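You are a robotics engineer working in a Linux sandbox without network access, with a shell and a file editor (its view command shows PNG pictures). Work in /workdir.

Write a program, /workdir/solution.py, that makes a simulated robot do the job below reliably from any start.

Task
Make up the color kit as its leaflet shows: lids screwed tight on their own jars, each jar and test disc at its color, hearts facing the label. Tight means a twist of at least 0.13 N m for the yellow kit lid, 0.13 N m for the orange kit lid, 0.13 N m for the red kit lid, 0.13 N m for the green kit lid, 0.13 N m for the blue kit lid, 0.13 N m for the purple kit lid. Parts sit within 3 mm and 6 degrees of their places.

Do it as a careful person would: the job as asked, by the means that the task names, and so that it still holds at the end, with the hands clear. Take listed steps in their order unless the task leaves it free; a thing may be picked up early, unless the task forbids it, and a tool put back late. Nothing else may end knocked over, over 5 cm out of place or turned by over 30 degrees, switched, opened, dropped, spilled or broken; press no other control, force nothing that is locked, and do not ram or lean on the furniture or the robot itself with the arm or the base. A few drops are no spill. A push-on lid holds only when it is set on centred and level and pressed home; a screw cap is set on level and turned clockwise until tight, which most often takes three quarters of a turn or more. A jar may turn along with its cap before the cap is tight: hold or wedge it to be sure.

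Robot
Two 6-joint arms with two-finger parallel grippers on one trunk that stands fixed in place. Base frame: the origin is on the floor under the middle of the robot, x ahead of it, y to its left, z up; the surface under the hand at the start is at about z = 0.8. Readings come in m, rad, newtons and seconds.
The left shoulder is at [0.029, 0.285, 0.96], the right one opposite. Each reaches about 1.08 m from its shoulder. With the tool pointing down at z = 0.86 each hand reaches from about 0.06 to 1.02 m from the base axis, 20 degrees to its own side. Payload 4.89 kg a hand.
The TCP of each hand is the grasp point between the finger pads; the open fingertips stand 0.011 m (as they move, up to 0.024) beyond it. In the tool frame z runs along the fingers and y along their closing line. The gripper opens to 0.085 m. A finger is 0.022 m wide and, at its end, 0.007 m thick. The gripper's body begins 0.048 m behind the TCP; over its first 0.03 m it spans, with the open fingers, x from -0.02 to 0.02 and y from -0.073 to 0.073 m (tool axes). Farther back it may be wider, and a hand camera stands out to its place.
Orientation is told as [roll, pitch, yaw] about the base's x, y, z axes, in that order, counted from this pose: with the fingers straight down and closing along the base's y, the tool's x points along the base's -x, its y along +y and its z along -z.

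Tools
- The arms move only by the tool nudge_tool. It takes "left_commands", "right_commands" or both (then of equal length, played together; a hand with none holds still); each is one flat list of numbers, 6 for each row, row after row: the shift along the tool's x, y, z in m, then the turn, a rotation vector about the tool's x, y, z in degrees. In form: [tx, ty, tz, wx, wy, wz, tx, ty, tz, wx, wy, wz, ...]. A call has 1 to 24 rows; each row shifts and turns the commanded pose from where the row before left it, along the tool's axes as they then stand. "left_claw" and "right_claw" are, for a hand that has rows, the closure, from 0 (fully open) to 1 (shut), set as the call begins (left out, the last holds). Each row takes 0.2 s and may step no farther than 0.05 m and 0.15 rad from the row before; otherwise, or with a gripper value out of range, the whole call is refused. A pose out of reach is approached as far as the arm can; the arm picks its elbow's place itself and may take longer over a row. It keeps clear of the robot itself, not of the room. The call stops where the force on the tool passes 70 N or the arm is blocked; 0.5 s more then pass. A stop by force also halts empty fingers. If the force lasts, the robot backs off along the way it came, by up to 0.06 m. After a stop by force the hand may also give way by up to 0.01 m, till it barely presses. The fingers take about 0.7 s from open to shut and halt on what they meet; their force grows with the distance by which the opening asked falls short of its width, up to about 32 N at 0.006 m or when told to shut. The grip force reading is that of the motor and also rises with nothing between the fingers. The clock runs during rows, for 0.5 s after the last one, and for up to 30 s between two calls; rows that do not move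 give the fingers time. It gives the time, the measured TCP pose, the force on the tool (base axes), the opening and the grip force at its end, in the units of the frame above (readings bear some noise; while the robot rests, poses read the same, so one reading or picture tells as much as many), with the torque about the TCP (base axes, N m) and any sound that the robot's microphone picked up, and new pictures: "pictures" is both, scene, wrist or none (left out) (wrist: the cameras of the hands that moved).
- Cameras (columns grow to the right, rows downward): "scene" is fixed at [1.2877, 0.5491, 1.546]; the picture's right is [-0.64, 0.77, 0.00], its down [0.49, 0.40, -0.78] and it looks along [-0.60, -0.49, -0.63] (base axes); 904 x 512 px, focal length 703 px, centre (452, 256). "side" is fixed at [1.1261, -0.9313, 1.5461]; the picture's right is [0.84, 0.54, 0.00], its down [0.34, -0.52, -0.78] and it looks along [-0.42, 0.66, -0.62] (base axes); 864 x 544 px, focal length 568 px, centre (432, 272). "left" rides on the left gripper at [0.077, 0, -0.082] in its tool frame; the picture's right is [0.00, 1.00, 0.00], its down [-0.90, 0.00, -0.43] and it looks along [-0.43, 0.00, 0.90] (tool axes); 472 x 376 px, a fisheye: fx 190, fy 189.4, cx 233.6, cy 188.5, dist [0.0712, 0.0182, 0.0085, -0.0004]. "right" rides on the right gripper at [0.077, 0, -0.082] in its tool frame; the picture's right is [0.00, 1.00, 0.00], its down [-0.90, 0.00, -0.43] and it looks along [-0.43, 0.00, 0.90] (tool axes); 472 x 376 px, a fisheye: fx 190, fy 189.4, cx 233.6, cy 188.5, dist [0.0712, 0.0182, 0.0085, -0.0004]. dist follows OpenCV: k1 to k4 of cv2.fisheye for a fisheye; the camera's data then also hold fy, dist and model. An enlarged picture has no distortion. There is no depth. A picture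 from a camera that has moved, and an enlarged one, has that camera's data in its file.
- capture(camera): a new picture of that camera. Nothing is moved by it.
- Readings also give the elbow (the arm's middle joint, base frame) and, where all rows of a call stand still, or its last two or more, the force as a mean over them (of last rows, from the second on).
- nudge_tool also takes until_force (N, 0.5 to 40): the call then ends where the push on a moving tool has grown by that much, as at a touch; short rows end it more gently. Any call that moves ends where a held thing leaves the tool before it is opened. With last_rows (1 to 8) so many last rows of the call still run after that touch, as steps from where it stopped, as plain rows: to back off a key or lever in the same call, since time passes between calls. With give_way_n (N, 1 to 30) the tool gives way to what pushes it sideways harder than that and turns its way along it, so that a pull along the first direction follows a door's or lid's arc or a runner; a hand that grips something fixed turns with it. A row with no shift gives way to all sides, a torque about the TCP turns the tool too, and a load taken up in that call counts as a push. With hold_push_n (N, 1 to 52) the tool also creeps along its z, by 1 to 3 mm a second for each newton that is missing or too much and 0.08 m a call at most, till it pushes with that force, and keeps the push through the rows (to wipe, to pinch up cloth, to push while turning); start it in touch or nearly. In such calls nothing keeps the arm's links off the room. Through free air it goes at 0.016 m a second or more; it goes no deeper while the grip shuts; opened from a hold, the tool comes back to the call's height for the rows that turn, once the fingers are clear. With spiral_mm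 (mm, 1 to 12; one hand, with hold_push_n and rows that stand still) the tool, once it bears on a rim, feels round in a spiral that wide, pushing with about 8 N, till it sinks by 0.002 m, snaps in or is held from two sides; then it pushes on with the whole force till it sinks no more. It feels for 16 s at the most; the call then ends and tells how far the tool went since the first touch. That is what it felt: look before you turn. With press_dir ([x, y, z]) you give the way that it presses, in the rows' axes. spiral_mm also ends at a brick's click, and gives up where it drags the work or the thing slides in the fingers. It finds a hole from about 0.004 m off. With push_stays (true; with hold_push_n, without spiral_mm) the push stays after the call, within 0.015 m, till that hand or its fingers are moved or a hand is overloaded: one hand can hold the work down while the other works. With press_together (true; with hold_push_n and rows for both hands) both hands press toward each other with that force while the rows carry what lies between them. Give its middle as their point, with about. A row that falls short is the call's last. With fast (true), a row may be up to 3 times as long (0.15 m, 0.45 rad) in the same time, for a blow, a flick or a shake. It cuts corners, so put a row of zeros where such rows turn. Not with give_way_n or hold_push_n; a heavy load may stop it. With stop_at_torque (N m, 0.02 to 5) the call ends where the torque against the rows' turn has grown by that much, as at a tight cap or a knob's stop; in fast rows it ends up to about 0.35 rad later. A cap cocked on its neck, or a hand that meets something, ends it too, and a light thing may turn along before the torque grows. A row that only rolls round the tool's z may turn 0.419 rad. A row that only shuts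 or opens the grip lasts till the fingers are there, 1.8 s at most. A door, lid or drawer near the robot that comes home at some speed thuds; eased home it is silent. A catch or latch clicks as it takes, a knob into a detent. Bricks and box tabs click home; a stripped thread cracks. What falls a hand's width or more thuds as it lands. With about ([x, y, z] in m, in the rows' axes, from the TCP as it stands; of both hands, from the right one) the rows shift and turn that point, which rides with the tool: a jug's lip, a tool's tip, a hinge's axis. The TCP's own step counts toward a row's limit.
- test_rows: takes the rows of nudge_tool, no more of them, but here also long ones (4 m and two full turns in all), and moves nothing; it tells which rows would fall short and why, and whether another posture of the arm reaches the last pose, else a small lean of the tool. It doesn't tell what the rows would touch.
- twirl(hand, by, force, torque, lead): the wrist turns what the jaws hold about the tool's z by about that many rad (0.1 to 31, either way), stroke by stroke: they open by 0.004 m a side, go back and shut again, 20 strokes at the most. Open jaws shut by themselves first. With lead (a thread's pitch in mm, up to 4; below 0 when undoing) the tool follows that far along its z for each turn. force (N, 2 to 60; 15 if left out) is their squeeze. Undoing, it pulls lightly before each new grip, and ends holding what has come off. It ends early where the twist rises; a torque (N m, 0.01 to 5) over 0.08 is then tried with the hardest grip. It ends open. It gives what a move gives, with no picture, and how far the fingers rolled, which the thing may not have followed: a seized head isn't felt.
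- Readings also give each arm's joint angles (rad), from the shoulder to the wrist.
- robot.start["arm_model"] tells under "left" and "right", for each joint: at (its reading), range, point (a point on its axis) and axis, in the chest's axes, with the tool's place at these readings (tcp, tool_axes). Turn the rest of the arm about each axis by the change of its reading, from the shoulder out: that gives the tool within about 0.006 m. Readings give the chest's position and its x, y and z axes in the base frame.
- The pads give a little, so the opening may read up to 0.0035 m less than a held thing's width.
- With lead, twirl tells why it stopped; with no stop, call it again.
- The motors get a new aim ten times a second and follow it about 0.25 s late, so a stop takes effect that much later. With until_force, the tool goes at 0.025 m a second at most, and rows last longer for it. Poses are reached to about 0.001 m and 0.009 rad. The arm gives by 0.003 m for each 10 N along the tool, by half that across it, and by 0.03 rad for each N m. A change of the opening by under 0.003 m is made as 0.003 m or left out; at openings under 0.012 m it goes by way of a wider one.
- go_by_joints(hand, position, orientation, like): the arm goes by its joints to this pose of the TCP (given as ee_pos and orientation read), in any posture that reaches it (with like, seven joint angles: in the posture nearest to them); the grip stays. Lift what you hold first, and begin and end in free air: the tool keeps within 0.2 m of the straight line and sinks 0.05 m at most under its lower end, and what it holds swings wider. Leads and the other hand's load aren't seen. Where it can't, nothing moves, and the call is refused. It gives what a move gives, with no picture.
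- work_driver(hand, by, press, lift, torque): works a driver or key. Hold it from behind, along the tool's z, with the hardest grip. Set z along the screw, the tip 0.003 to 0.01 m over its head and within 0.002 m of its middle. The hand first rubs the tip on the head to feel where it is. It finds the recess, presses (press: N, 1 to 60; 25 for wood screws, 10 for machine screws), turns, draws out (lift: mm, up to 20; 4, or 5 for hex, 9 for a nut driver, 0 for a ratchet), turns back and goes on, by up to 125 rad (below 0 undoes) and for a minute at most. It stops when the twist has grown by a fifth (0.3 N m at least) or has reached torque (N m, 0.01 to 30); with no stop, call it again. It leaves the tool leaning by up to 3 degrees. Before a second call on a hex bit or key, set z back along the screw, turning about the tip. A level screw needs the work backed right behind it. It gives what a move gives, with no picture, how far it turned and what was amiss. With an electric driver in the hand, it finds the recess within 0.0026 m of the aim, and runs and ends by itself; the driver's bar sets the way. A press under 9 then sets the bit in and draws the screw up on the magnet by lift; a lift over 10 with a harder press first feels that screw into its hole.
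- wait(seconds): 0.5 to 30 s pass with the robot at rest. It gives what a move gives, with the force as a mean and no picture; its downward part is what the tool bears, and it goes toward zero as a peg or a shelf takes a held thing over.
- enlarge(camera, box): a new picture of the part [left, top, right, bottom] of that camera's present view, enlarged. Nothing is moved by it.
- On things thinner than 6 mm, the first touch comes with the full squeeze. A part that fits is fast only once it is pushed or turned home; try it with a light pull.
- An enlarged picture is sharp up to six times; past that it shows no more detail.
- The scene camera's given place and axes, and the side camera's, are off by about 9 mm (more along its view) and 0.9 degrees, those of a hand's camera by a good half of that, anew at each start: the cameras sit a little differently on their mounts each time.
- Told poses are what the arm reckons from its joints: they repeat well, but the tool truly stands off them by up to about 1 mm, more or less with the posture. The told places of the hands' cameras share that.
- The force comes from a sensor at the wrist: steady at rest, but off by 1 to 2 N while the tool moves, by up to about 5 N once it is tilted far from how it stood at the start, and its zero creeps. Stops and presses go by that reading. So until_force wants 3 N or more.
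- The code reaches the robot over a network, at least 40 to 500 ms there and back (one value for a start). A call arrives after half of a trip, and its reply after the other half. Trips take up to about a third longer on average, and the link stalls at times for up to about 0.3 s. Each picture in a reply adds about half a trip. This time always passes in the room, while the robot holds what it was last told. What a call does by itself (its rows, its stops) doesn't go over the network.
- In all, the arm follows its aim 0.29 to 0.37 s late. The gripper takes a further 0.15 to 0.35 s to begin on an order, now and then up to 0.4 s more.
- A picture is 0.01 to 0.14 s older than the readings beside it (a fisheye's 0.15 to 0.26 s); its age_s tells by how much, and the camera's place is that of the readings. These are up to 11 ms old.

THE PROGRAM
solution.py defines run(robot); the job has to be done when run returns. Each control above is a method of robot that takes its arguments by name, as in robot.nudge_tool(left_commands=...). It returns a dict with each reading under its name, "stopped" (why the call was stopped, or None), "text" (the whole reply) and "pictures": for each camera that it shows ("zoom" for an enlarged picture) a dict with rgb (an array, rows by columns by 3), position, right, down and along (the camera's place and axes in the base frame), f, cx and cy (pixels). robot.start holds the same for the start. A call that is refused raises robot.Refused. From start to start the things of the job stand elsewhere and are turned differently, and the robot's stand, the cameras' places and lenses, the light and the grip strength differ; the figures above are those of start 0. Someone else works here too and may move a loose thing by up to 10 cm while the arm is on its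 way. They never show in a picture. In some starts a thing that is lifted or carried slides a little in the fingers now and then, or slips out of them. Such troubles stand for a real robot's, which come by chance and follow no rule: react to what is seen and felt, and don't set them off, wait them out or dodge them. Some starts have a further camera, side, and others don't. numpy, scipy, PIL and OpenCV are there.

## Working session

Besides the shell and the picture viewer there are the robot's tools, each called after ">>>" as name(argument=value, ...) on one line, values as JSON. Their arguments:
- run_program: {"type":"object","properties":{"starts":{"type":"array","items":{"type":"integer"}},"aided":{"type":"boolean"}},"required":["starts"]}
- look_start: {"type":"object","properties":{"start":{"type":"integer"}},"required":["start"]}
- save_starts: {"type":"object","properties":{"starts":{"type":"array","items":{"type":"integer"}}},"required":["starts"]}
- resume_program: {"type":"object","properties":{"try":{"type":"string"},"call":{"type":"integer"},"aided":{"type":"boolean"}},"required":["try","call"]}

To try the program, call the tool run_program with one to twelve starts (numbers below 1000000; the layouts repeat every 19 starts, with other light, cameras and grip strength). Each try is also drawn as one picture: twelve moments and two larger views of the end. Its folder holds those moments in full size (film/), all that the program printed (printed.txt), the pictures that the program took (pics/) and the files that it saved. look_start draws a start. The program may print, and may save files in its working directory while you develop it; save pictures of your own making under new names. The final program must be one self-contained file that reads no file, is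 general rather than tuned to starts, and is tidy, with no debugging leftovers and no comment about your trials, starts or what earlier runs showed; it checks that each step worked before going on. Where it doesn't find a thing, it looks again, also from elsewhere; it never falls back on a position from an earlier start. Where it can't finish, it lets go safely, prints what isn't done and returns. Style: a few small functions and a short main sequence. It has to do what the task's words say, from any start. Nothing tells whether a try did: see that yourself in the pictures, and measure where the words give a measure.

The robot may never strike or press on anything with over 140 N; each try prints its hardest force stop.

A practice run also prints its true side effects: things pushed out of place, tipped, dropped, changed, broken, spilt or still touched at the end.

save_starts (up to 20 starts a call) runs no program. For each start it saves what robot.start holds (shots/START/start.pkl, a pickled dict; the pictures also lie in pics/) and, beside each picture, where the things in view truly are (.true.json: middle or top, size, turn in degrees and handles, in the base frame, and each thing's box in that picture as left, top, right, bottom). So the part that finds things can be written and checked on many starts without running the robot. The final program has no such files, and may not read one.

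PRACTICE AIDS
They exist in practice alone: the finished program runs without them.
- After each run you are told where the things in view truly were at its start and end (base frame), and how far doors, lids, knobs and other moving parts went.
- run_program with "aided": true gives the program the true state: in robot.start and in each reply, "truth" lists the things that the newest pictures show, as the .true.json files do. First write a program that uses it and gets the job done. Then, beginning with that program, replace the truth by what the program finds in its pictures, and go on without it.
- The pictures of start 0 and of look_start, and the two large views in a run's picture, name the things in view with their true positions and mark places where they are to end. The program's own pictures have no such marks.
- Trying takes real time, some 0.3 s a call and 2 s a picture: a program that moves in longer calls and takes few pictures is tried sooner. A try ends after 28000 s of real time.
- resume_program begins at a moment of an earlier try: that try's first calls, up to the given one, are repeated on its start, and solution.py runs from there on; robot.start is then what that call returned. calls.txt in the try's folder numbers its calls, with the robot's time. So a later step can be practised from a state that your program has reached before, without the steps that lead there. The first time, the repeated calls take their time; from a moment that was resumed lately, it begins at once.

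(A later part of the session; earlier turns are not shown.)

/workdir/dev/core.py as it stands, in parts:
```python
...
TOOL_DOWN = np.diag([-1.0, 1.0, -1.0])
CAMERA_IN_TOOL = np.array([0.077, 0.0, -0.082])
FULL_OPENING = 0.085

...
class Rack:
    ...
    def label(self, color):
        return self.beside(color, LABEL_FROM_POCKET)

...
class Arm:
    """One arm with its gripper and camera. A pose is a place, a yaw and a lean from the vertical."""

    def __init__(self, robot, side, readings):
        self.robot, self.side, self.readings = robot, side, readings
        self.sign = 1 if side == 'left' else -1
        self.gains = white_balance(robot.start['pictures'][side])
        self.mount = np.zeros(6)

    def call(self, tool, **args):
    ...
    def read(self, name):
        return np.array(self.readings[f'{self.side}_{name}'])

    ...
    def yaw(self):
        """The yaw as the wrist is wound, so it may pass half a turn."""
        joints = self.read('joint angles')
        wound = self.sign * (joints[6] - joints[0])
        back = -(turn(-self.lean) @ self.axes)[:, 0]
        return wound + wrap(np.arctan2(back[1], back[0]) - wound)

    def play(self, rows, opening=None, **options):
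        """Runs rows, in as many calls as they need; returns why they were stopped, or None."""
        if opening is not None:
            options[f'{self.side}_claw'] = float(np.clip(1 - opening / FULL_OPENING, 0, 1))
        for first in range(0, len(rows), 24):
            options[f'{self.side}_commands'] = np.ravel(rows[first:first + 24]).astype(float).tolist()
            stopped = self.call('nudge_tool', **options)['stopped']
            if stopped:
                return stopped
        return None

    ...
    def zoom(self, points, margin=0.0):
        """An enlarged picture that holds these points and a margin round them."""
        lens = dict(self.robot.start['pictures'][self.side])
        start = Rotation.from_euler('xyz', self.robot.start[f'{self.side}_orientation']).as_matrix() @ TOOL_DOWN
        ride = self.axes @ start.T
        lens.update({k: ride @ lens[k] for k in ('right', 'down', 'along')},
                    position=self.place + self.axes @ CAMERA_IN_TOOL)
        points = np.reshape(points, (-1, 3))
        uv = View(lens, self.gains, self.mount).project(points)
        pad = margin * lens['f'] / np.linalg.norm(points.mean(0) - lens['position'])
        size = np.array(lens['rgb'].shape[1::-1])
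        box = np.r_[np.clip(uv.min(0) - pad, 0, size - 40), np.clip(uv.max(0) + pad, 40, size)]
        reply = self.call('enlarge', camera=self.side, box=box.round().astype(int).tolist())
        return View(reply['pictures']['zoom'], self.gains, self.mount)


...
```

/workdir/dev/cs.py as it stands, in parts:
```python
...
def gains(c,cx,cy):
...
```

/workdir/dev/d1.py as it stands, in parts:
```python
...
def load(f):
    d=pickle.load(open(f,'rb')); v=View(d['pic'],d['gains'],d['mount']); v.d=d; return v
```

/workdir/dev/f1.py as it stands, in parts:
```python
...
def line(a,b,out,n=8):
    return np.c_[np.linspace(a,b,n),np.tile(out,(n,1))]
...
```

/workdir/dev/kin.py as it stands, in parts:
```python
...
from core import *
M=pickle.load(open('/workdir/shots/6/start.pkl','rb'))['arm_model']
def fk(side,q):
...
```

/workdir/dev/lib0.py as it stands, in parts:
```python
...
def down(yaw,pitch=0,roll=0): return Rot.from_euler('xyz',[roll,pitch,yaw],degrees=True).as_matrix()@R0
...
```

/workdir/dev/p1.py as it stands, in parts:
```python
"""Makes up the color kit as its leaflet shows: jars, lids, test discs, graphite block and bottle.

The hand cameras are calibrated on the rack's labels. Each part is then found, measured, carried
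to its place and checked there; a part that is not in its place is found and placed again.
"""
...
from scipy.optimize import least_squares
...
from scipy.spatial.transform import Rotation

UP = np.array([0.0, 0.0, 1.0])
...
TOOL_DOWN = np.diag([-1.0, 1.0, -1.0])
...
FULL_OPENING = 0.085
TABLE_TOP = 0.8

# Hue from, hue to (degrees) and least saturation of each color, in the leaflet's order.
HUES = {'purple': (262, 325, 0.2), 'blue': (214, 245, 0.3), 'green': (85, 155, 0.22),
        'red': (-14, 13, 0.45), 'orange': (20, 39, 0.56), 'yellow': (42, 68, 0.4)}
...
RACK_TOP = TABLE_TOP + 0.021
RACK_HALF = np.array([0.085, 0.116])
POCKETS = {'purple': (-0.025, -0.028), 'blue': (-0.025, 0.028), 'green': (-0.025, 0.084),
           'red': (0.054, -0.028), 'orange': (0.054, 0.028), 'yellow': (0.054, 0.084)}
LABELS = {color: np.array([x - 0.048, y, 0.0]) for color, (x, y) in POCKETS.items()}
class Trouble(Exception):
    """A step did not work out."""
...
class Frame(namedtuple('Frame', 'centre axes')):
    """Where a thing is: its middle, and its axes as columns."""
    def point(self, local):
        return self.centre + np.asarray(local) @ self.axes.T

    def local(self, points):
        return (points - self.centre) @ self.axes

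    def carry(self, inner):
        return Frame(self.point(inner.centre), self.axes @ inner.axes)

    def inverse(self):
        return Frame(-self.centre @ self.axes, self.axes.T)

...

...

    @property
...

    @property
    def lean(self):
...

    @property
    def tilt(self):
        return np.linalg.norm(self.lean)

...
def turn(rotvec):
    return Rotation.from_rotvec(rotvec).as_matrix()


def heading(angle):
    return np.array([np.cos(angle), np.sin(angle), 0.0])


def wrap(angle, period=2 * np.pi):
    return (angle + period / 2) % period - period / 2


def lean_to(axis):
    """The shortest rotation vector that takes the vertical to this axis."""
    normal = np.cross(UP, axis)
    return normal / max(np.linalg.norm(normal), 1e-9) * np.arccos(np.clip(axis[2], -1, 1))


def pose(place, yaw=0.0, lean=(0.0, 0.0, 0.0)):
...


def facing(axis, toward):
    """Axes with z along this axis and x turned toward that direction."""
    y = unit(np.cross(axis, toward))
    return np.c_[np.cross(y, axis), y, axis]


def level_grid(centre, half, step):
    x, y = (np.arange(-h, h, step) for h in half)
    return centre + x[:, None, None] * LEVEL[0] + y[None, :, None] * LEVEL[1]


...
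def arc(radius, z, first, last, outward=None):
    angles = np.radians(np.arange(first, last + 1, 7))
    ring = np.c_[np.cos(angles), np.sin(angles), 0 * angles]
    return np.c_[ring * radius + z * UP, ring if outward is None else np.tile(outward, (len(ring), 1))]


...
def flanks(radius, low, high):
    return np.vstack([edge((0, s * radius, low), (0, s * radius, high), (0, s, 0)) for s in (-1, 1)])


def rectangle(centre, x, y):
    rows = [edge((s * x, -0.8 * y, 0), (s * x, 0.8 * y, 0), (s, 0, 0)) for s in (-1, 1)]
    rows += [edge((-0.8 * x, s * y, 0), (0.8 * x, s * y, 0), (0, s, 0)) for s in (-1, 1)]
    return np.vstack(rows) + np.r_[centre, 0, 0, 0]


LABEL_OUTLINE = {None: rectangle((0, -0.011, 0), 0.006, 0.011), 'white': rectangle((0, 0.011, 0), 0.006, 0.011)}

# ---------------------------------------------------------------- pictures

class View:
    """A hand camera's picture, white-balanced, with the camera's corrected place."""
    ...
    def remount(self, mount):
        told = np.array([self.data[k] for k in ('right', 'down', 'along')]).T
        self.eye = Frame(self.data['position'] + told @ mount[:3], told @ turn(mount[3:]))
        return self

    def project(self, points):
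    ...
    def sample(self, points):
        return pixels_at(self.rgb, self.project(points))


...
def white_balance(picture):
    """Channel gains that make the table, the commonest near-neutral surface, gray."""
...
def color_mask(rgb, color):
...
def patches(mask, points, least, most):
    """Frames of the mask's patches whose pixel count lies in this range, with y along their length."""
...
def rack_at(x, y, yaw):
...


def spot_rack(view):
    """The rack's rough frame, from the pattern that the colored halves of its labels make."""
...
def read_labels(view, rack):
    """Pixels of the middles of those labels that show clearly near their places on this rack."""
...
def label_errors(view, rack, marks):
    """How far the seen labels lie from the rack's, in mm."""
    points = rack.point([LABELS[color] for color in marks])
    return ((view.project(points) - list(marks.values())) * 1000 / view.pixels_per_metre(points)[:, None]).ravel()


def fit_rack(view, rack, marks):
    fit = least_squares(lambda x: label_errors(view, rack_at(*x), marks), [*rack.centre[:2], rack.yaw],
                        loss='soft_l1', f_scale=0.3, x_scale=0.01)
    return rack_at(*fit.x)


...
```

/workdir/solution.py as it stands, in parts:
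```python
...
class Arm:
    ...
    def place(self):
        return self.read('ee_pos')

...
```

View /workdir/v/m.png

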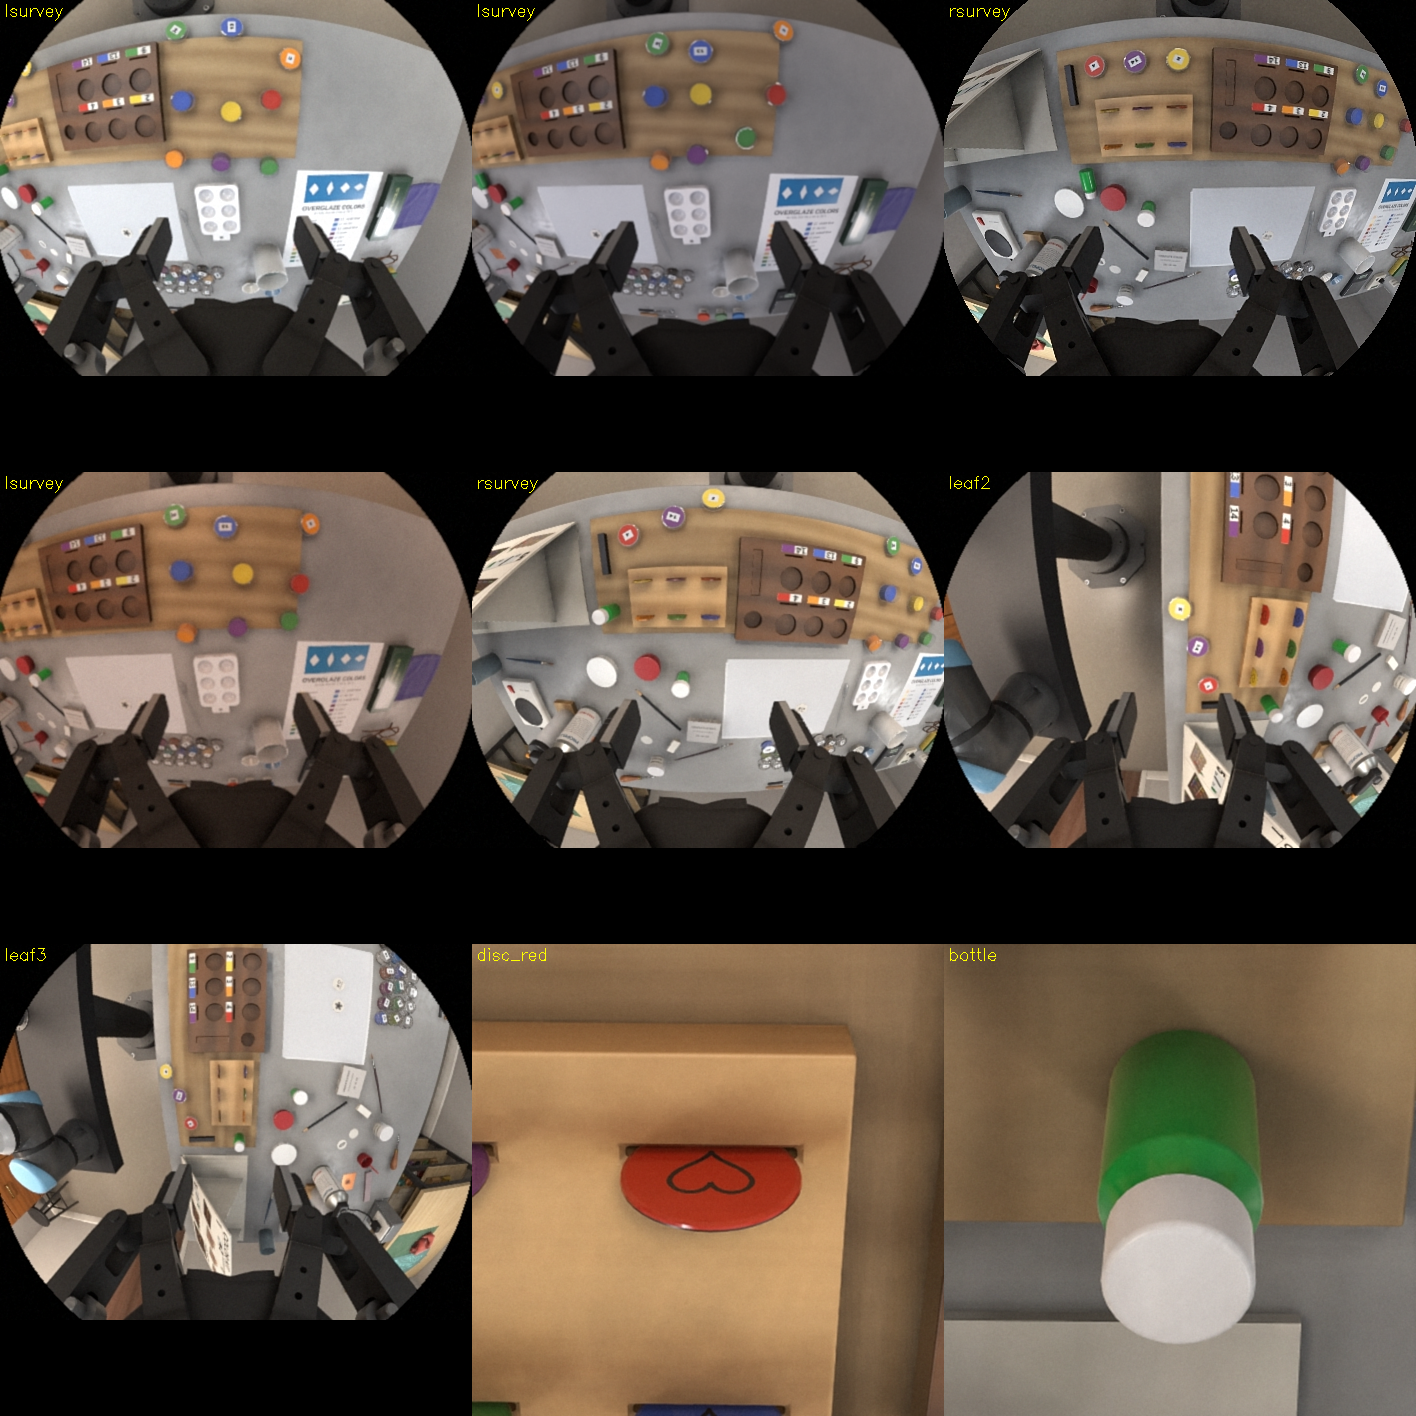

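```bash
cd /workdir; python3 - <<'E'
s=open('dev/p1.py').read()
s=s.replace("CAMERA_IN_TOOL = np.array([0.077, 0.0, -0.082])\n","CAMERA_ON_HAND = np.array([-0.077, 0.0, 0.082])\n")
s=s.replace('''def facing(axis, toward):''','''def pose(place, yaw=0.0, lean=(0.0, 0.0, 0.0)):
    return Frame(np.asarray(place, float), turn(lean) @ turn(yaw * UP))


def facing(axis, toward):''')
s=s.replace("    return Frame(np.array([x, y, RACK_TOP]), turn(yaw * UP))","    return pose((x, y, RACK_TOP), yaw)")
s=s.replace('''    @property
    def lean(self):
        return lean_to(self.axes[:, 2])
''','''    def shifted(self, shift):
        return Frame(self.centre + shift, self.axes)

    def at_height(self, z):
        return self.shifted((z - self.centre[2]) * UP)

    @property
    def axis(self):
        return self.axes[:, 2]

    @property
    def lean(self):
        return lean_to(self.axis)
''')
s=s.replace("from scipy.spatial.transform import Rotation","from scipy.spatial.distance import cdist\nfrom scipy.spatial.transform import Rotation")
open('dev/p1.py','w').write(s)
E
cat > dev/p2.py <<'E'


def off_rack(rack, points):
    """How far these points lie beside the rack."""
    return np.linalg.norm(np.maximum(np.abs(rack.local(points)[..., :2]) - RACK_HALF, 0), axis=-1)


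# ---------------------------------------------------------------- the parts

def grip(tips, width, yaw=np.pi, pitch=0.0):
    """The hand in a part's frame, with its fingertips at this point. They swing on an arc as they shut."""
    reach = np.sqrt(0.0575 ** 2 - (width / 2 - 0.0055) ** 2) - 0.0335
    axes = turn(yaw * UP) @ turn((0, pitch, 0))
    return Frame(tips + reach * axes[:, 2], axes)


class Part:
    """A part of the kit. Its z is its axis; its x points to the eye and, in the rack, to the label."""
    spread = (0.004, 0.004, 0.0015, 0.15, 0.15, 0.01)
    least_score, margin, play = 0.3, 0.04, 0.015
    shows_in_hand = True

    def __init__(self, color):
        self.color = color

    def __str__(self):
        return f'{self.color} {type(self).__name__.lower()}'

    def seat(self, rack):
        return rack.carry(pose(self.seat_offset + np.r_[POCKETS[self.color], 0], np.pi))

    def guesses(self, patch, eye):
        """The frames in which the part may stand to make this patch of color."""
        return [self.seen_from(pose(patch.centre).at_height(self.rest_height), eye)]

    def seen_from(self, frame, eye):
        return Frame(frame.centre, facing(frame.axis, eye - frame.centre))

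    def is_it(self, view, frame):
        return True

    def colored(self, view, points):
        return color_mask(view.sample(points), self.color)

    def view_yaw(self, frame, side):
        return 0.0

    def stances(self, frame, side):
        """Frames of the part to lay the grip on, the preferred ones first."""
        yaws = sorted(np.radians(np.arange(-45, 135, 15)) * side, key=abs)
        return [pose(frame.centre, yaw + np.pi, frame.lean) for yaw in yaws]

    def sits(self, frame, seat):
        shift = seat.local(frame.centre)
        return np.hypot(*shift[:2]) < 0.0025 and abs(shift[2]) < 0.004 and frame.tilt < np.radians(5)


class Jar(Part):
    outline = {None: np.vstack([arc(0.0158, 0.0022, 112, 248), arc(0.0163, 0.014, -60, 60)])}
    rest_height, patch_height, patch_area = 0.818, 0.824, (450, 1600)
    seat_offset = np.array([0, 0, 0.007])
    width = 0.037
    grip = grip((0, 0, -0.0016), width)

    def is_it(self, view, frame):
        return self.colored(view, frame.point(level_grid(0.008 * UP, (0.005, 0.005), 0.0005))).mean() > 0.7


class Lid(Part):
    outline = {None: arc(0.0163, 0.005, 0, 359)}
    rest_height, patch_height, patch_area = 0.809, 0.814, (450, 1600)
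    seat_offset = np.array([0, 0, 0.0214])
    width = 0.038
    grip = grip((0, 0, -0.002), width)

    def is_it(self, view, frame):
        return self.colored(view, frame.point(level_grid(0.005 * UP, (0.005, 0.005), 0.0005))).mean() < 0.5


class Disc(Part):
    outline = {None: arc(0.01587, 0.001, -10, 190)[:, [2, 0, 1, 5, 3, 4]]}
    rest_height, patch_height, patch_area = 0.826, 0.831, (60, 900)
    spread = (0.004, 0.004, 0.001, 0.001, 0.04, 0.1)
    least_score, play, shows_in_hand = 0.22, 0.012, False
    seat_offset = np.array([-0.037, 0, 0.006])
    width = 0.002
    grip = grip((0, 0, 0.002), width, yaw=np.pi / 2)

    def guesses(self, patch, eye):
        return [self.seen_from(patch.at_height(self.rest_height), eye)]

    def seen_from(self, frame, eye):
        return frame if frame.local(eye)[0] > 0 else frame.carry(pose(np.zeros(3), np.pi))

    def view_yaw(self, frame, side):
        return frame.yaw + np.pi

    def stances(self, frame, side):
        return [pose(frame.point((0, 0, -0.015)) + 0.015 * UP, frame.yaw)]

    def sits(self, frame, seat):
        return np.linalg.norm(frame.centre - seat.centre) < 0.004 and abs(wrap(frame.yaw - seat.yaw)) < 0.1


class Block(Part):
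    outline = {None: rectangle((0, 0, 0.006), 0.0347, 0.0058)}
    rest_height, patch_height, patch_area = 0.812, 0.815, (500, 2200)
    spread = (0.004, 0.004, 0.001, 0.02, 0.02, 0.1)
    margin = 0.055
    width = 0.012
    grip = grip((-0.013, 0, 0.001), width, pitch=np.radians(12))

    def seat(self, rack):
        return rack.carry(pose((-0.030, -0.0881, 0.002), np.pi))

    def guesses(self, patch, eye):
        return [pose(patch.centre, patch.yaw + np.pi / 2).at_height(self.rest_height)]

    def seen_from(self, frame, eye):
        return frame

    def view_yaw(self, frame, side):
        return side * np.pi / 2

    def stances(self, frame, side):
        yaw = wrap(frame.yaw, np.pi)
        return [pose(frame.centre, yaw + np.pi, side * np.radians(8) * heading(yaw))]

    def sits(self, frame, seat):
        return super().sits(frame, seat) and abs(wrap(frame.yaw - seat.yaw, np.pi)) < 0.08


class Bottle(Part):
    outline = {None: np.vstack([flanks(0.0138, -0.025, 0.006), arc(0.0125, -0.0283, -55, 55, -UP),
                                arc(0.0119, 0.0155, -50, 50, UP)]),
               'white': np.vstack([flanks(0.012, 0.017, 0.026), arc(0.0112, 0.0283, 120, 240, UP)])}
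    rest_height, patch_height, patch_area = 0.833, 0.824, (300, 2200)
    spread = (0.005, 0.005, 0.002, 0.15, 0.15, 0.01)
    least_score, margin = 0.18, 0.05
    width = 0.0276
    grip = grip((0, 0, -0.006), width, pitch=np.radians(-30))

    def seat(self, rack):
        return rack.carry(pose((0.0478, -0.0878, 0.018), np.pi))

    def view_yaw(self, frame, side):
        return side * np.pi / 2

    def stances(self, frame, side):
        return [pose(frame.centre, side * yaw + np.pi, frame.lean) for yaw in np.radians([40, 55, 25])]


def candidates(view, rack, part):
    """Patches of the part's color and size; the nearest to the rack first, but those on it last."""
    points = level_grid(rack.at_height(part.patch_height).centre, (0.22, 0.55), 0.001)
    mask = cv2.morphologyEx(part.colored(view, points).astype(np.uint8), cv2.MORPH_CLOSE, np.ones((3, 3)))
    cv2.drawContours(mask, cv2.findContours(mask, cv2.RETR_EXTERNAL, cv2.CHAIN_APPROX_SIMPLE)[0], -1, 1, -1)
    return sorted(patches(mask, points, *part.patch_area), key=lambda patch: off_rack(rack, patch.centre) or 1)


def clutter(view, rack, frame):
    """Points of the things that stand round a part."""
    points = level_grid(frame.at_height(RACK_TOP).centre, (0.09, 0.09), 0.003)
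    rgb = view.sample(points)
    taken = np.any([color_mask(rgb, color) for color in [*HUES, 'graphite']], 0) | (off_rack(rack, points) == 0)
    return points[taken & (np.linalg.norm((points - frame.centre)[..., :2], axis=-1) > 0.032)]


def rank_grasps(part, frame, side, obstacles):
    """Poses of the hand on the part, by the room for the fingers and by how level they close."""
    def merit(hand):
        fingers = hand.point([(x, y, -0.02) for x in (-0.011, 0.011) for y in (-0.034, 0.034)])
        room = cdist(fingers[:, :2], obstacles[:, :2]).min(initial=0.025)
        return round(room - 0.1 * abs(hand.axes[2, 1]), 2)

    return sorted((stance.carry(part.grip) for stance in part.stances(frame, side)), key=merit, reverse=True)


# ---------------------------------------------------------------- an arm

def hand_in(readings, side):
    """The hand's frame: at the grasp point, with z up the wrist and y along the fingers' closing line."""
    axes = Rotation.from_euler('xyz', readings[f'{side}_orientation']).as_matrix()
    return Frame(np.array(readings[f'{side}_ee_pos']), axes)


class Arm:
    """One arm with its gripper and camera."""

    def __init__(self, robot, side, readings):
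        self.robot, self.side, self.readings = robot, side, readings
        self.sign = 1 if side == 'left' else -1
        self.base = np.array(robot.start['arm_model'][side]['joints'][0]['point'][:2])
        self.first_picture, self.first_hand = robot.start['pictures'][side], hand_in(robot.start, side)
        self.gains, self.mount = white_balance(self.first_picture), np.zeros(6)

    def call(self, tool, **args):
        reply = getattr(self.robot, tool)(**args)
        self.readings.update(reply)
        return reply

    def read(self, name):
        return np.array(self.readings[f'{self.side}_{name}'])

    @property
    def hand(self):
        return hand_in(self.readings, self.side)

    @property
    def middle_yaw(self):
        """The hand's yaw with the wrist in the middle of its range."""
        return -self.sign * self.read('joint angles')[0]

    def play(self, rows, opening=None, **options):
        """Runs rows, in as many calls as they need; returns why they were stopped, or None."""
        if opening is not None:
            options[f'{self.side}_claw'] = float(np.clip(1 - opening / FULL_OPENING, 0, 1))
        for first in range(0, len(rows), 24):
            options[f'{self.side}_commands'] = np.ravel(rows[first:first + 24]).astype(float).tolist()
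            stopped = self.call('nudge_tool', **options)['stopped']
            if stopped:
                return stopped
        return None

    def rows_through(self, legs, swing):
        """Rows that take the hand through (pose, step length) legs without overwinding the wrist."""
        def numbers(frame, near):
            return np.r_[frame.centre, near + wrap(frame.yaw - near), frame.lean]

        rows, axes = [], self.hand.axes @ TOOL_DOWN
        last = numbers(self.hand, self.middle_yaw + self.sign * self.read('joint angles')[6])
        for goal, step in legs:
            change = numbers(goal, self.middle_yaw) - last
            length = max(np.linalg.norm(change[:3]) / step, (abs(change[3]) + np.linalg.norm(change[4:])) / swing)
            count = max(1, int(np.ceil(length)))
            for _ in range(count):
                last = last + change / count
                ahead = pose(last[:3], last[3], last[4:]).axes @ TOOL_DOWN
                rows.append(np.r_[axes.T @ change[:3] / count, Rotation.from_matrix(axes.T @ ahead).as_rotvec(True)])
                axes = ahead
        return rows

    def move(self, goal, opening=None):
        """Goes straight to a pose through free air."""
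        for _ in range(2):
            rows = self.rows_through([(goal, 0.045)], 0.3) + [np.zeros(6)]
            stopped = self.play(rows, opening, fast=bool(np.linalg.norm(np.array(rows)[:, 3:], axis=1).max() > 8.5))
            if not stopped:
                return
            if 'left the tool' not in stopped:
                break
        raise Trouble(f'the {self.side} arm was stopped: {stopped}')

    def feel(self, *legs):
        """Goes slowly through (pose, step length) legs; tells whether the hand touched something."""
        return bool(self.play(self.rows_through(legs, 0.1), until_force=4))

    def set_fingers(self, opening):
        self.play([np.zeros(6)], opening)

    def rise(self, height):
        if self.hand.centre[2] < height - 0.01:
            self.move(self.hand.at_height(height))

    def travel(self, goal, opening=None):
        """Goes to a pose over the things on the table."""
        self.rise(max(goal.centre[2], CARRY_HEIGHT) if goal.centre[2] > 0.9 else goal.centre[2])
        if self.hand.centre[2] > goal.centre[2] + 0.06:
            self.move(goal.at_height(self.hand.centre[2]), opening)
        self.move(goal, opening)

    def park(self):
        self.travel(pose((0.42, self.sign * 0.48, 1.15)))

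    def look(self):
        return View(self.call('capture', camera=self.side)['pictures'][self.side], self.gains, self.mount)

    def zoom(self, points, margin):
        """An enlarged picture that holds these points and a margin round them."""
        lens, ride = dict(self.first_picture), self.hand.axes @ self.first_hand.axes.T
        lens.update({k: ride @ lens[k] for k in ('right', 'down', 'along')}, position=self.hand.point(CAMERA_ON_HAND))
        points = np.reshape(points, (-1, 3))
        uv = View(lens, self.gains, self.mount).project(points)
        pad = margin * lens['f'] / np.linalg.norm(points.mean(0) - lens['position'])
        size = np.array(lens['rgb'].shape[1::-1])
        box = np.r_[np.clip(uv.min(0) - pad, 0, size - 40), np.clip(uv.max(0) + pad, 40, size)]
        reply = self.call('enlarge', camera=self.side, box=box.round().astype(int).tolist())
        return View(reply['pictures']['zoom'], self.gains, self.mount)
E
python3 - <<'E'
import pickle,json,glob,numpy as np
s=pickle.load(open('/workdir/shots/0/start.pkl','rb'))
print(json.dumps(s['arm_model']['left'])[:700]); print(s.keys())
for k in range(19):
    T={}
    for f in glob.glob(f'/workdir/shots/{k}/pics/*.true.json'):
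        d=json.load(open(f)); d=d if isinstance(d,list) else d.get('things',d)
        for t in d: T[t['name']]=t
    r=T['color kit rack']; c=np.array(r['centre'])
    g=lambda n:((np.array(T[n]['centre'])-c*[1,1,0]).round(3).tolist(),round(T[n]['yaw']),round(T[n].get('tilt',0)))
    print(k,r['centre'][:2],round(r['yaw']+90),g('red test disc'),g('graphite block'),g('green kit bottle'))
E
```

```text
{"at": [0.22515, 0.05725, 0.0, 1.57394, 1.63153, 1.57115, 0.22515], "range": [[-2.96706, 2.96706], [-1.65806, 1.95477], [0.0, 0.0], [0.03491, 2.86234], [-1.15192, 4.76475], [-2.96706, 2.96706], [-3.05433, 3.05433]], "point": [[0.06, 0.42, 0.0], [0.0292, 0.2855, 0.0], [0.0292, 0.2855, 0.0], [0.0822, 0.4077, 0.4243], [0.4636, 0.3204, 0.4006], [0.4352, 0.1966, 0.4006], [0.5327, 0.1743, 0.3007]], "axis": [[0.0, 0.0, -1.0], [0.2233, 0.9747, 0.0], [0.0, 0.0, 0.0], [0.2233, 0.9747, 0.0], [-0.2233, -0.9747, 0.0], [0.9748, -0.2233, 0.0003], [-0.0004, -0.0002, 1.0]], "slides": [false, false, false, false, false, false, false], "tcp": [0.5328, 0.1743, 0.1586], "tool_axes": [[-1.0, 0.0001, -0.0004], [0.
dict_keys(['stopped', 'text', 'clock', 'left_ee_pos', 'left_orientation', 'left_force', 'left_torque', 'left_gripper_width', 'left_grip_force', 'left_joint angles', 'left_elbow', 'right_ee_pos', 'right_orientation', 'right_force', 'right_torque', 'right_gripper_width', 'right_grip_force', 'right_joint angles', 'right_elbow', 'chest position', 'chest axes', 'pictures', 'arm_model'])
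0 [0.627, 0.05] 0 ([0.011, -0.173, 0.826], -90, 3) ([-0.04, -0.352, 0.812], -87, 0) ([0.098, -0.361, 0.834], -45, 0)
1 [0.631, -0.024] -2 ([0.005, -0.173, 0.826], -92, 3) ([-0.051, -0.35, 0.812], -89, 0) ([0.049, -0.349, 0.834], -92, 0)
2 [0.584, 0.053] 1 ([0.015, -0.173, 0.826], -89, 3) ([-0.032, -0.353, 0.812], -86, 0) ([0.102, -0.352, 0.834], -42, 0)
3 [0.581, -0.034] -1 ([0.007, -0.173, 0.826], -91, 3) ([-0.047, -0.351, 0.812], -88, 0) ([0.053, -0.349, 0.834], -91, 0)
4 [0.499, 0.054] 4 ([-0.011, -0.177, 0.826], -90, 3) ([-0.003, -0.36, 0.812], 81, 0) ([0.08, -0.362, 0.834], 28, 0)
5 [0.546, 0.003] 0 ([0.012, -0.173, 0.826], -90, 3) ([-0.037, -0.353, 0.812], -87, 0) ([-0.039, -0.226, 0.834], 160, 0)
6 [0.527, -0.05] 0 ([0.011, -0.173, 0.826], -90, 3) ([-0.04, -0.352, 0.812], -87, 0) ([0.06, -0.348, 0.834], -90, 0)
7 [0.617, -0.055] 266 ([0.021, -0.168, 0.826], -90, 3) ([-0.03, -0.347, 0.812], -87, 0) ([0.037, -0.346, 0.834], -112, 0)
8 [0.683, 0.003] 0 ([0.011, -0.173, 0.826], -90, 3) ([-0.039, -0.353, 0.812], -87, 0) ([0.061, -0.348, 0.834], -90, 0)
9 [0.577, -0.05] 0 ([0.011, -0.173, 0.826], -90, 3) ([-0.04, -0.352, 0.812], -87, 0) ([0.06, -0.348, 0.834], -90, 0)
10 [0.571, 0.056] 1 ([0.012, -0.173, 0.826], -89, 3) ([-0.037, -0.353, 0.812], -86, 0) ([0.147, -0.346, 0.814], 90, 90)
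11 [0.624, -0.048] 0 ([0.012, -0.173, 0.826], -90, 3) ([-0.038, -0.352, 0.812], -87, 0) ([0.062, -0.348, 0.834], -90, 0)
12 [0.677, 0.1] 0 ([0.011, -0.173, 0.826], -90, 3) ([-0.04, -0.352, 0.812], -87, 0) ([0.093, -0.349, 0.834], 165, 0)
13 [0.546, -0.033] -8 ([0.048, -0.181, 0.826], -89, 3) ([0.0, -0.361, 0.812], -86, 0) ([0.142, -0.371, 0.834], 104, 0)
14 [0.526, 0.03] -86 ([0.012, -0.203, 0.826], -90, 3) ([-0.039, -0.382, 0.812], -87, 0) ([0.08, -0.391, 0.834], -173, 0)
15 [0.627, -0.05] 0 ([0.011, -0.173, 0.826], -90, 3) ([-0.04, -0.352, 0.812], -87, 0) ([0.036, -0.344, 0.834], 67, 0)
16 [0.577, 0.0] 0 ([0.011, -0.173, 0.826], -90, 3) ([-0.04, -0.352, 0.812], -87, 0) ([-0.047, -0.306, 0.834], -144, 0)
17 [0.527, 0.0] 0 ([0.011, -0.173, 0.826], -90, 3) ([-0.04, -0.352, 0.812], -87, 0) ([0.094, -0.356, 0.834], 163, 0)
18 [0.674, -0.034] 0 ([-0.036, -0.189, 0.826], -90, 3) ([-0.087, -0.368, 0.812], -87, 0) ([0.013, -0.364, 0.834], -90, 0)
```

```bash
cd /workdir; python3 - <<'E'
s=open('dev/p2.py').read()
s=s.replace("np.array(robot.start['arm_model'][side]['joints'][0]['point'][:2])","np.array(robot.start['arm_model'][side]['point'][0][:2])")
s=s.replace('''        self.rise(max(goal.centre[2], CARRY_HEIGHT) if goal.centre[2] > 0.9 else goal.centre[2])
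        if self.hand.centre[2] > goal.centre[2] + 0.06:
''','''        self.rise(goal.centre[2])
        if self.hand.centre[2] > goal.centre[2] + 0.06:
''')
open('dev/p2.py','w').write(s)
s=open('dev/p1.py').read()
s=s.replace("TABLE_TOP = 0.8\n","TABLE_TOP = 0.8\nCARRY_HEIGHT = 0.93\nTIGHT = 0.13\n")
open('dev/p1.py','w').write(s)
E
cat > dev/p3.py <<'E'


# ---------------------------------------------------------------- the job

class Job:
    """The two arms, of which one works at a time, and what is known of the rack."""

    def __init__(self, robot):
        readings = dict(robot.start)
        self.arms = {side: Arm(robot, side, readings) for side in ('left', 'right')}
        self.arm, self.rack = None, None
        self.lookouts = list(LOOKOUTS)

    def use(self, side):
        """Hands the table over to this arm."""
        arm = self.arms[side]
        if arm is not self.arm:
            self.arms['right' if side == 'left' else 'left'].park()
            self.arm = arm
        return arm

    def labels(self):
        return self.rack.point(list(LABELS.values()))

    def search_rack(self):
        """Finds the rack roughly, from where the hand is or else from higher up."""
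        for x, y in (None, None), (0.65, 0.0), (0.55, 0.12), (0.75, -0.1), (0.5, -0.1):
            if x is not None:
                self.arm.travel(pose((x, y, 1.1)))
            rack = spot_rack(self.arm.look())
            if rack:
                self.rack = rack
                return
        raise Trouble('the rack is not in sight')

    def calibrate(self):
        """Learns how the working arm's camera sits on its hand, from four views of the labels."""
        for _ in range(4):
            self.search_rack()
            sightings = []
            for yaw, z in (0, 1.02), (np.pi / 2, 0.9), (0, 0.9), (-np.pi / 2, 0.9):
                self.arm.travel(pose(self.labels().mean(0) + 0.047 * heading(yaw), yaw).at_height(z))
                view = self.arm.zoom(self.labels(), 0.035)
                self.rack = spot_rack(view) or self.rack
                sightings.append((view, read_labels(view, self.rack)))
            if all(len(marks) >= 4 for _, marks in sightings):
                mount, misfit = fit_mount(sightings, self.rack)
                if misfit < 0.3:
                    self.arm.mount = mount
                    return
        raise Trouble(f'the {self.arm.side} camera could not be calibrated')

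    def read_rack(self):
        """Measures the rack exactly, from where no jar or disc hides its labels."""
        for z in CARRY_HEIGHT, CARRY_HEIGHT, 0.98, 1.04:
            self.arm.travel(self.rack.carry(pose((0.037, 0.028, z - RACK_TOP))))
            view = self.arm.zoom(self.labels(), 0.035)
            marks = read_labels(view, self.rack)
            if len(marks) >= 3:
                self.rack = fit_rack(view, self.rack, marks)
                if np.abs(label_errors(view, self.rack, marks)).mean() < 0.4:
                    return
            self.search_rack()
        raise Trouble('the labels of the rack cannot be read')

    def measure(self, part, guesses):
        """The part's frame, if an enlarged picture shows it near one of these guesses."""
        view = self.arm.zoom(guesses[0].centre, part.margin)
        fits = [fit_outline(view, part.outline, part.color, part.seen_from(guess, view.eye.centre), part.spread)
                for guess in guesses]
        frame, score = max(fits, key=lambda fit: fit[1])
        return frame if score > part.least_score and part.is_it(view, frame) else None

    def side_of(self, frame):
        return 1 if frame.centre[1] > self.rack.centre[1] or not off_rack(self.rack, frame.centre) else -1

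    def inspect(self, part, guess):
        """Measures a part from close by."""
        yaw = part.view_yaw(guess, self.side_of(guess))
        self.arm.travel(pose(guess.centre - 0.045 * heading(yaw) + 0.085 * UP, yaw), opening=0.07)
        return self.measure(part, [guess])

    def search(self, part):
        """The part's rough frame and the clutter round it, from the first lookout that shows it."""
        for lookout in list(self.lookouts):
            x, y, z, yaw = lookout
            arm = self.use('left' if y > 0 else 'right')
            arm.travel(pose(self.rack.centre + (x, y, 0), yaw).at_height(z), opening=FULL_OPENING)
            view = arm.look()
            for patch in candidates(view, self.rack, part)[:3]:
                frame = self.measure(part, part.guesses(patch, view.eye.centre))
                if frame and abs(frame.centre[2] - part.rest_height) < 0.03:
                    self.lookouts.sort(key=lambda other: other is not lookout)
                    return frame, clutter(view, self.rack, frame)
        raise Trouble('not found')

    def pick(self, part, attempt):
        """Finds a part and lifts it with the arm that has the shorter way; returns the hand's pose at the grasp."""
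        rough, obstacles = self.search(part)
        ends = [rough.centre[:2], part.seat(self.rack).centre[:2]]
        arm = self.use(min(self.arms.values(), key=lambda arm: cdist([arm.base], ends).max()).side)
        frame = self.inspect(part, rough)
        if not frame:
            raise Trouble('gone from where it was seen')
        grasps = rank_grasps(part, frame, self.side_of(frame), obstacles)
        grasp = grasps[2 * attempt % len(grasps)]
        above = grasp.shifted(0.055 * grasp.axis)
        arm.move(above, opening=part.width + part.play)
        if arm.feel((above, 0.004), (grasp, 0.004)) and np.linalg.norm(arm.hand.centre - grasp.centre) > 0.002:
            raise Trouble('the fingers met something')
        arm.set_fingers(0)
        arm.move(arm.hand.shifted(0.04 * UP))
        self.check_hold(part)
        return grasp

    def check_hold(self, part):
        width = self.arm.read('gripper_width')
        if not max(part.width - 0.004, 0.0005) < width < part.width + 0.003:
            raise Trouble('not in the fingers')

    def insert(self, part):
        """Lowers the held part into its seat; tells whether it went all the way down."""
        arm, held = self.arm, part.grip
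        self.read_rack()
        seat = part.seat(self.rack)
        arm.move(seat.carry(held).shifted(0.04 * UP))
        self.check_hold(part)
        if part.shows_in_hand:
            frame = self.measure(part, [arm.hand.carry(held.inverse())])
            if frame:
                held = part.seen_from(frame, arm.hand.point(CAMERA_ON_HAND)).inverse().carry(arm.hand)
        goal = seat.carry(held)
        arm.feel(*[(goal.shifted(z * UP), step) for z, step in ((0.036, 0.004), (0.012, 0.004), (-0.006, 0.002))])
        return arm.hand.centre[2] < goal.centre[2] + 0.0025

    def let_go(self, part):
        self.arm.set_fingers(part.width + 0.009)
        self.arm.move(self.arm.hand.shifted(0.045 * self.arm.hand.axis))

    def put(self, part, attempt):
        """Takes a part to its seat; one that will not go in is set back."""
        grasp = self.pick(part, attempt)
        for _ in range(3):
            if self.insert(part):
                return self.let_go(part)
        self.arm.travel(grasp.at_height(CARRY_HEIGHT))
        self.arm.feel((grasp, 0.004))
        self.let_go(part)
        raise Trouble('it does not go into its place')

    def seated(self, part):
        """The part's frame if it sits in its place."""
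        self.read_rack()
        seat = part.seat(self.rack)
        frame = self.inspect(part, seat)
        return frame if frame and part.sits(frame, seat) else None

    def stroke(self, lid, frame, press):
        """Turns a lid clockwise under the fingertips, whose push also keeps the jar from turning; returns the twist."""
        arm = self.arm
        top = pose(frame.point((0, 0, 0.029)), arm.middle_yaw + np.radians(162))
        arm.move(top.shifted(0.012 * UP), opening=0.024)
        if not arm.feel((top.shifted(0.008 * UP), 0.004), (top.shifted(-0.008 * UP), 0.002)):
            raise Trouble('the lid is gone')
        arm.play([np.zeros(6)] * 2, hold_push_n=press)
        stopped = arm.play([(0, 0, 0, 0, 0, 18)] * 18, hold_push_n=press, stop_at_torque=0.15)
        twist = arm.read('torque')[2]
        arm.play([(0, 0, -0.025, 0, 0, 0)] * 2)
        return twist if stopped else 0.0

    def screw(self, lid):
        for press in 25, 40, 40, 48:
            frame = self.seated(lid)
            if not frame:
                raise Trouble('not on its jar')
            if self.stroke(lid, frame, press) > 1.3 * TIGHT:
                return
        raise Trouble('it does not get tight')

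    def make(self, part):
        """Puts a part in its place and checks it there; tells whether that worked."""
        for attempt in range(4):
            try:
                self.put(part, attempt)
                if isinstance(part, Lid):
                    self.screw(part)
                if self.seated(part):
                    return True
                raise Trouble('not in its place')
            except Trouble as trouble:
                print(f'{part}: {trouble}')
                self.arm.set_fingers(part.width + part.play)
                self.arm.rise(CARRY_HEIGHT)
        return False


# Where the hand goes to look for parts: ahead of the rack, to its left, height and yaw.
LOOKOUTS = [(0.0, 0.22, 1.02, 0.0), (-0.05, -0.2, 1.0, 0.0), (0.1, 0.3, 1.08, 0.0), (0.08, -0.2, 1.1, 0.0)]


def run(robot):
    job = Job(robot)
    for side in 'right', 'left':
        job.use(side)
        job.calibrate()
    parts = [kind(color) for kind in (Jar, Lid, Disc) for color in HUES] + [Block('graphite'), Bottle('green')]
    undone = [part for part in parts if not job.make(part)]
    job.arm.park()
    print('Not done: ' + ', '.join(map(str, undone)) if undone else 'The kit is made up.')
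E
cat > dev/hooks.py <<'E'


# ======== development hooks
import time, pickle, json
T0=time.time(); N=[0]; NP=[0]; LAST={}
np.set_printoptions(suppress=True,linewidth=250)
def fr(f): return '%s y%.1f t%.1f'%((np.array(f.centre)*1000).round(1).tolist(),np.degrees(f.yaw),np.degrees(f.tilt))
LOG=open('log.txt','w')
def log(*a): print('[%d]'%N[0],*a,file=LOG,flush=True)
_print=print
def print(*a,**k):
    _print(*a,**k)
    if 'file' not in k: _print('[%d] !!'%N[0],*a,file=LOG,flush=True)
_call=Arm.call
def call(self,tool,**args):
    r=_call(self,tool,**args); N[0]+=1; h=self.side
    if tool in('capture','enlarge'):
        pic=list(r['pictures'].values())[0]; NP[0]=N[0]
        cv2.imwrite('p%04d.png'%N[0],pic['rgb'][:,:,::-1])
        pickle.dump(dict(pic={k:v for k,v in pic.items() if k!='rgb'},gains=self.gains,mount=self.mount,side=h,rack=tuple(LAST['job'].rack or ()),readings={k:v for k,v in self.readings.items() if k not in('pictures','arm_model')}),open('p%04d.pkl'%N[0],'wb'))
        for t in r.get('truth',[]): LAST[t['name']]=t
    else:
        opts={k:v for k,v in args.items() if k in('until_force','hold_push_n','stop_at_torque','spiral_mm')}
        extra=[x[:110] for x in r['text'].split('\n') if x and not x.startswith(('left_','right_','left j','right j','chest','clock','stopped'))]
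        if opts or r['stopped'] or extra or len(args.get(h+'_commands',[]))==6 and h+'_claw' in args:
            log('   ',h[0],opts,fr(self.hand),'F',r[h+'_force'],'T',r[h+'_torque'],'w',r[h+'_gripper_width'],(r['stopped'] or '')[:60],extra or '')
    return r
Arm.call=call
_fit=fit_outline
def fit_outline(view,outline,color,guess,spread,count=300):
    f,s=_fit(view,outline,color,guess,spread,count)
    if outline is not LABEL_OUTLINE: log('    fit',color,fr(f),'s%.2f'%s,'moved',((f.centre-guess.centre)*1000).round(1))
    return f,s
_mount=fit_mount
def fit_mount(s,r):
    m,e=_mount(s,r); log('mount',m.round(4),round(e,2),[len(k) for _,k in s]); return m,e
def tname(part):
    k=type(part).__name__
    return {'Jar':'%s kit jar','Lid':'%s kit lid','Disc':'%s test disc','Block':'%s block','Bottle':'%s kit bottle'}[k]%part.color
def wrapm(name):
    f=getattr(Job,name)
    def g(self,*a,**k):
        LAST['job']=self
        if name=='make':
            log('==',a[0],'clock',self.arm.readings['clock'],'real %.0f'%(time.time()-T0))
            json.dump(dict(part=str(a[0]),rack=[*self.rack.centre[:2],self.rack.yaw],arm=self.arm.side,arms={s:[x.gains.tolist(),x.mount.tolist()] for s,x in self.arms.items()}),open('state%04d.json'%N[0],'w'))
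        r=f(self,*a,**k)
        if name=='read_rack':
            t=LAST.get('color kit rack'); log('  rack',fr(self.rack),t and (t['centre'],t['yaw']))
        if name=='measure':
            t=LAST.get(tname(a[0])); log('  measure','ok' if r else 'NONE',t and ('true',(np.array(t['centre'])*1000).round().tolist(),t['yaw'],t.get('tilt')) or '')
        if name=='seated': log('  seated',bool(r),r and (a[0].seat(self.rack).local(r.centre)*1000).round(1))
        if name in('insert','stroke'): log('  '+name,r)
        return r
    setattr(Job,name,g)
for n in('make','read_rack','measure','seated','insert','stroke','calibrate'): wrapm(n)
def restore(robot,state,first):
    for s in('left','right'):
        robot.start.setdefault('pictures',{})
    job=Job.__new__(Job); readings=dict(robot.start); job.arms={}; LAST['job']=job
    for s in('left','right'):
        a=Arm.__new__(Arm); a.robot,a.side,a.readings=robot,s,readings; a.sign=1 if s=='left' else -1
        a.base=np.array([0.06,0.42*a.sign]); a.gains,a.mount=map(np.array,state['arms'][s]); job.arms[s]=a
        a.first_picture=robot.capture(camera=s)['pictures'][s]; a.first_hand=hand_in(readings,s); N[0]+=1
    N[0]+=first
    job.arm=job.arms[state['arm']]; job.rack=rack_at(*state['rack']); job.lookouts=list(LOOKOUTS)
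    return job
E
cat > dev/build.sh <<'E'
#!/bin/bash
# build.sh [extra files] -> solution.py
cd /workdir; cat dev/p1.py dev/p2.py dev/p3.py "$@" > solution.py; python3 -c "import ast;ast.parse(open('solution.py').read())"; wc -l solution.py
E
chmod +x dev/build.sh
cat > dev/x1.py <<'E'
def run(robot):
    job = Job(robot)
    for side in 'right', 'left':
        job.use(side)
        job.calibrate()
    for part in Jar('purple'),Jar('blue'),Lid('purple'),Disc('purple'),Block('graphite'),Bottle('green'):
        job.make(part)
    job.arm.park()
E
sed -i 's/for attempt in range(4):/for attempt in range(ATTEMPTS):/' dev/p3.py; sed -i 's/^TIGHT = 0.13/TIGHT = 0.13\nATTEMPTS = 4/' dev/p1.py; echo "ATTEMPTS=1" >> dev/x1.py
dev/build.sh dev/hooks.py dev/x1.py
cat > dev/t2.py <<'E'
import sys,pickle; sys.path.insert(0,'/workdir/dev')
src=''.join(open(f'/workdir/dev/{n}.py').read() for n in('p1','p2','p3')); exec(src)
np.set_printoptions(suppress=True,linewidth=200)
def load(f):
    d=pickle.load(open(f,'rb'))
    if 'rgb' not in d['pic']: d['pic']['rgb']=cv2.imread(f[:-3]+'png')[:,:,::-1]
    v=View(d['pic'],d['gains'],d['mount']); v.d=d; return v
if __name__=='__main__':
  for f in ('011_start6/lsurvey','011_start6/rsurvey','011_start10/rsurvey','011_start10/lsurvey'):
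    v=load(f'/workdir/runs/{f}.pkl'); r=spot_rack(v); print(f,r.centre)
    for part in [Jar(c) for c in HUES]+[Disc('red'),Disc('green'),Block('graphite'),Bottle('green')]:
        print('  ',part,[((p.centre-r.centre)[:2]*1000).round().astype(int).tolist() for p in candidates(v,r,part)])
E
python3 dev/t2.py
```

```text
894 solution.py
011_start6/lsurvey [ 0.52845306 -0.04943228  0.821     ]
   purple jar [[96, 273]]
   blue jar [[-1, 182], [-67, 253]]
   green jar [[-90, 175], [192, -206], [83, 362]]
   red jar [[18, 374]]
   orange jar [[104, 184], [-80, 387]]
   yellow jar [[6, 280]]
   red disc [[18, 372], [7, -29]]
   green disc [[-87, 177], [61, -300], [81, 360], [-71, 79]]
   graphite block [[179, -249]]
   green bottle [[-90, 175], [192, -206], [83, 362]]
011_start6/rsurvey [ 0.55430778 -0.06350465  0.821     ]
   purple jar [[-113, -216], [69, 278]]
   blue jar [[-27, 191]]
   green jar [[-116, 176], [31, -329], [57, 364]]
   red jar [[-92, -288], [-7, 379]]
   orange jar [[78, 186]]
   yellow jar [[-141, -157], [-19, 290]]
   red disc [[-90, -286], [5, -43]]
   green disc [[-114, 168], [152, -207], [29, -325], [-71, 66]]
   graphite block [[-67, -336]]
   green bottle [[-116, 176], [156, -208], [31, -329], [57, 364]]
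011_start10/rsurvey [0.57004907 0.05456193 0.821     ]
   purple jar [[-60, -236], [94, 243]]
   blue jar [[-2, 177], [-69, 241]]
   green jar [[-84, 176], [63, 320], [137, -340]]
   red jar [[-60, -303], [-6, 365]]
   orange jar [[105, 178]]
   yellow jar [[-61, -171], [-3, 249]]
   red disc [[-58, -300], [-6, 353], [7, -44]]
   green disc [[-82, 169], [186, -224], [-71, 65]]
   graphite block [[94, 233], [64, 313], [136, -324], [-35, -350], [50, -86], [58, -24], [61, 34]]
   green bottle [[-84, 176], [191, -226], [63, 320], [137, -340]]
011_start10/lsurvey [0.57159026 0.05602047 0.821     ]
   purple jar [[95, 246]]
   blue jar [[-2, 181], [-69, 253]]
   green jar [[-83, 189], [196, -212], [65, 327]]
   red jar [[-8, 372]]
   orange jar [[106, 182], [-110, 378]]
   yellow jar [[-62, -156], [-3, 253]]
   red disc [[-7, 369], [7, -30]]
   green disc [[-81, 190], [64, 326], [-71, 78]]
   graphite block [[173, -253], [132, -308], [20, 96]]
   green bottle [[-83, 189], [196, -212], [65, 327]]
```

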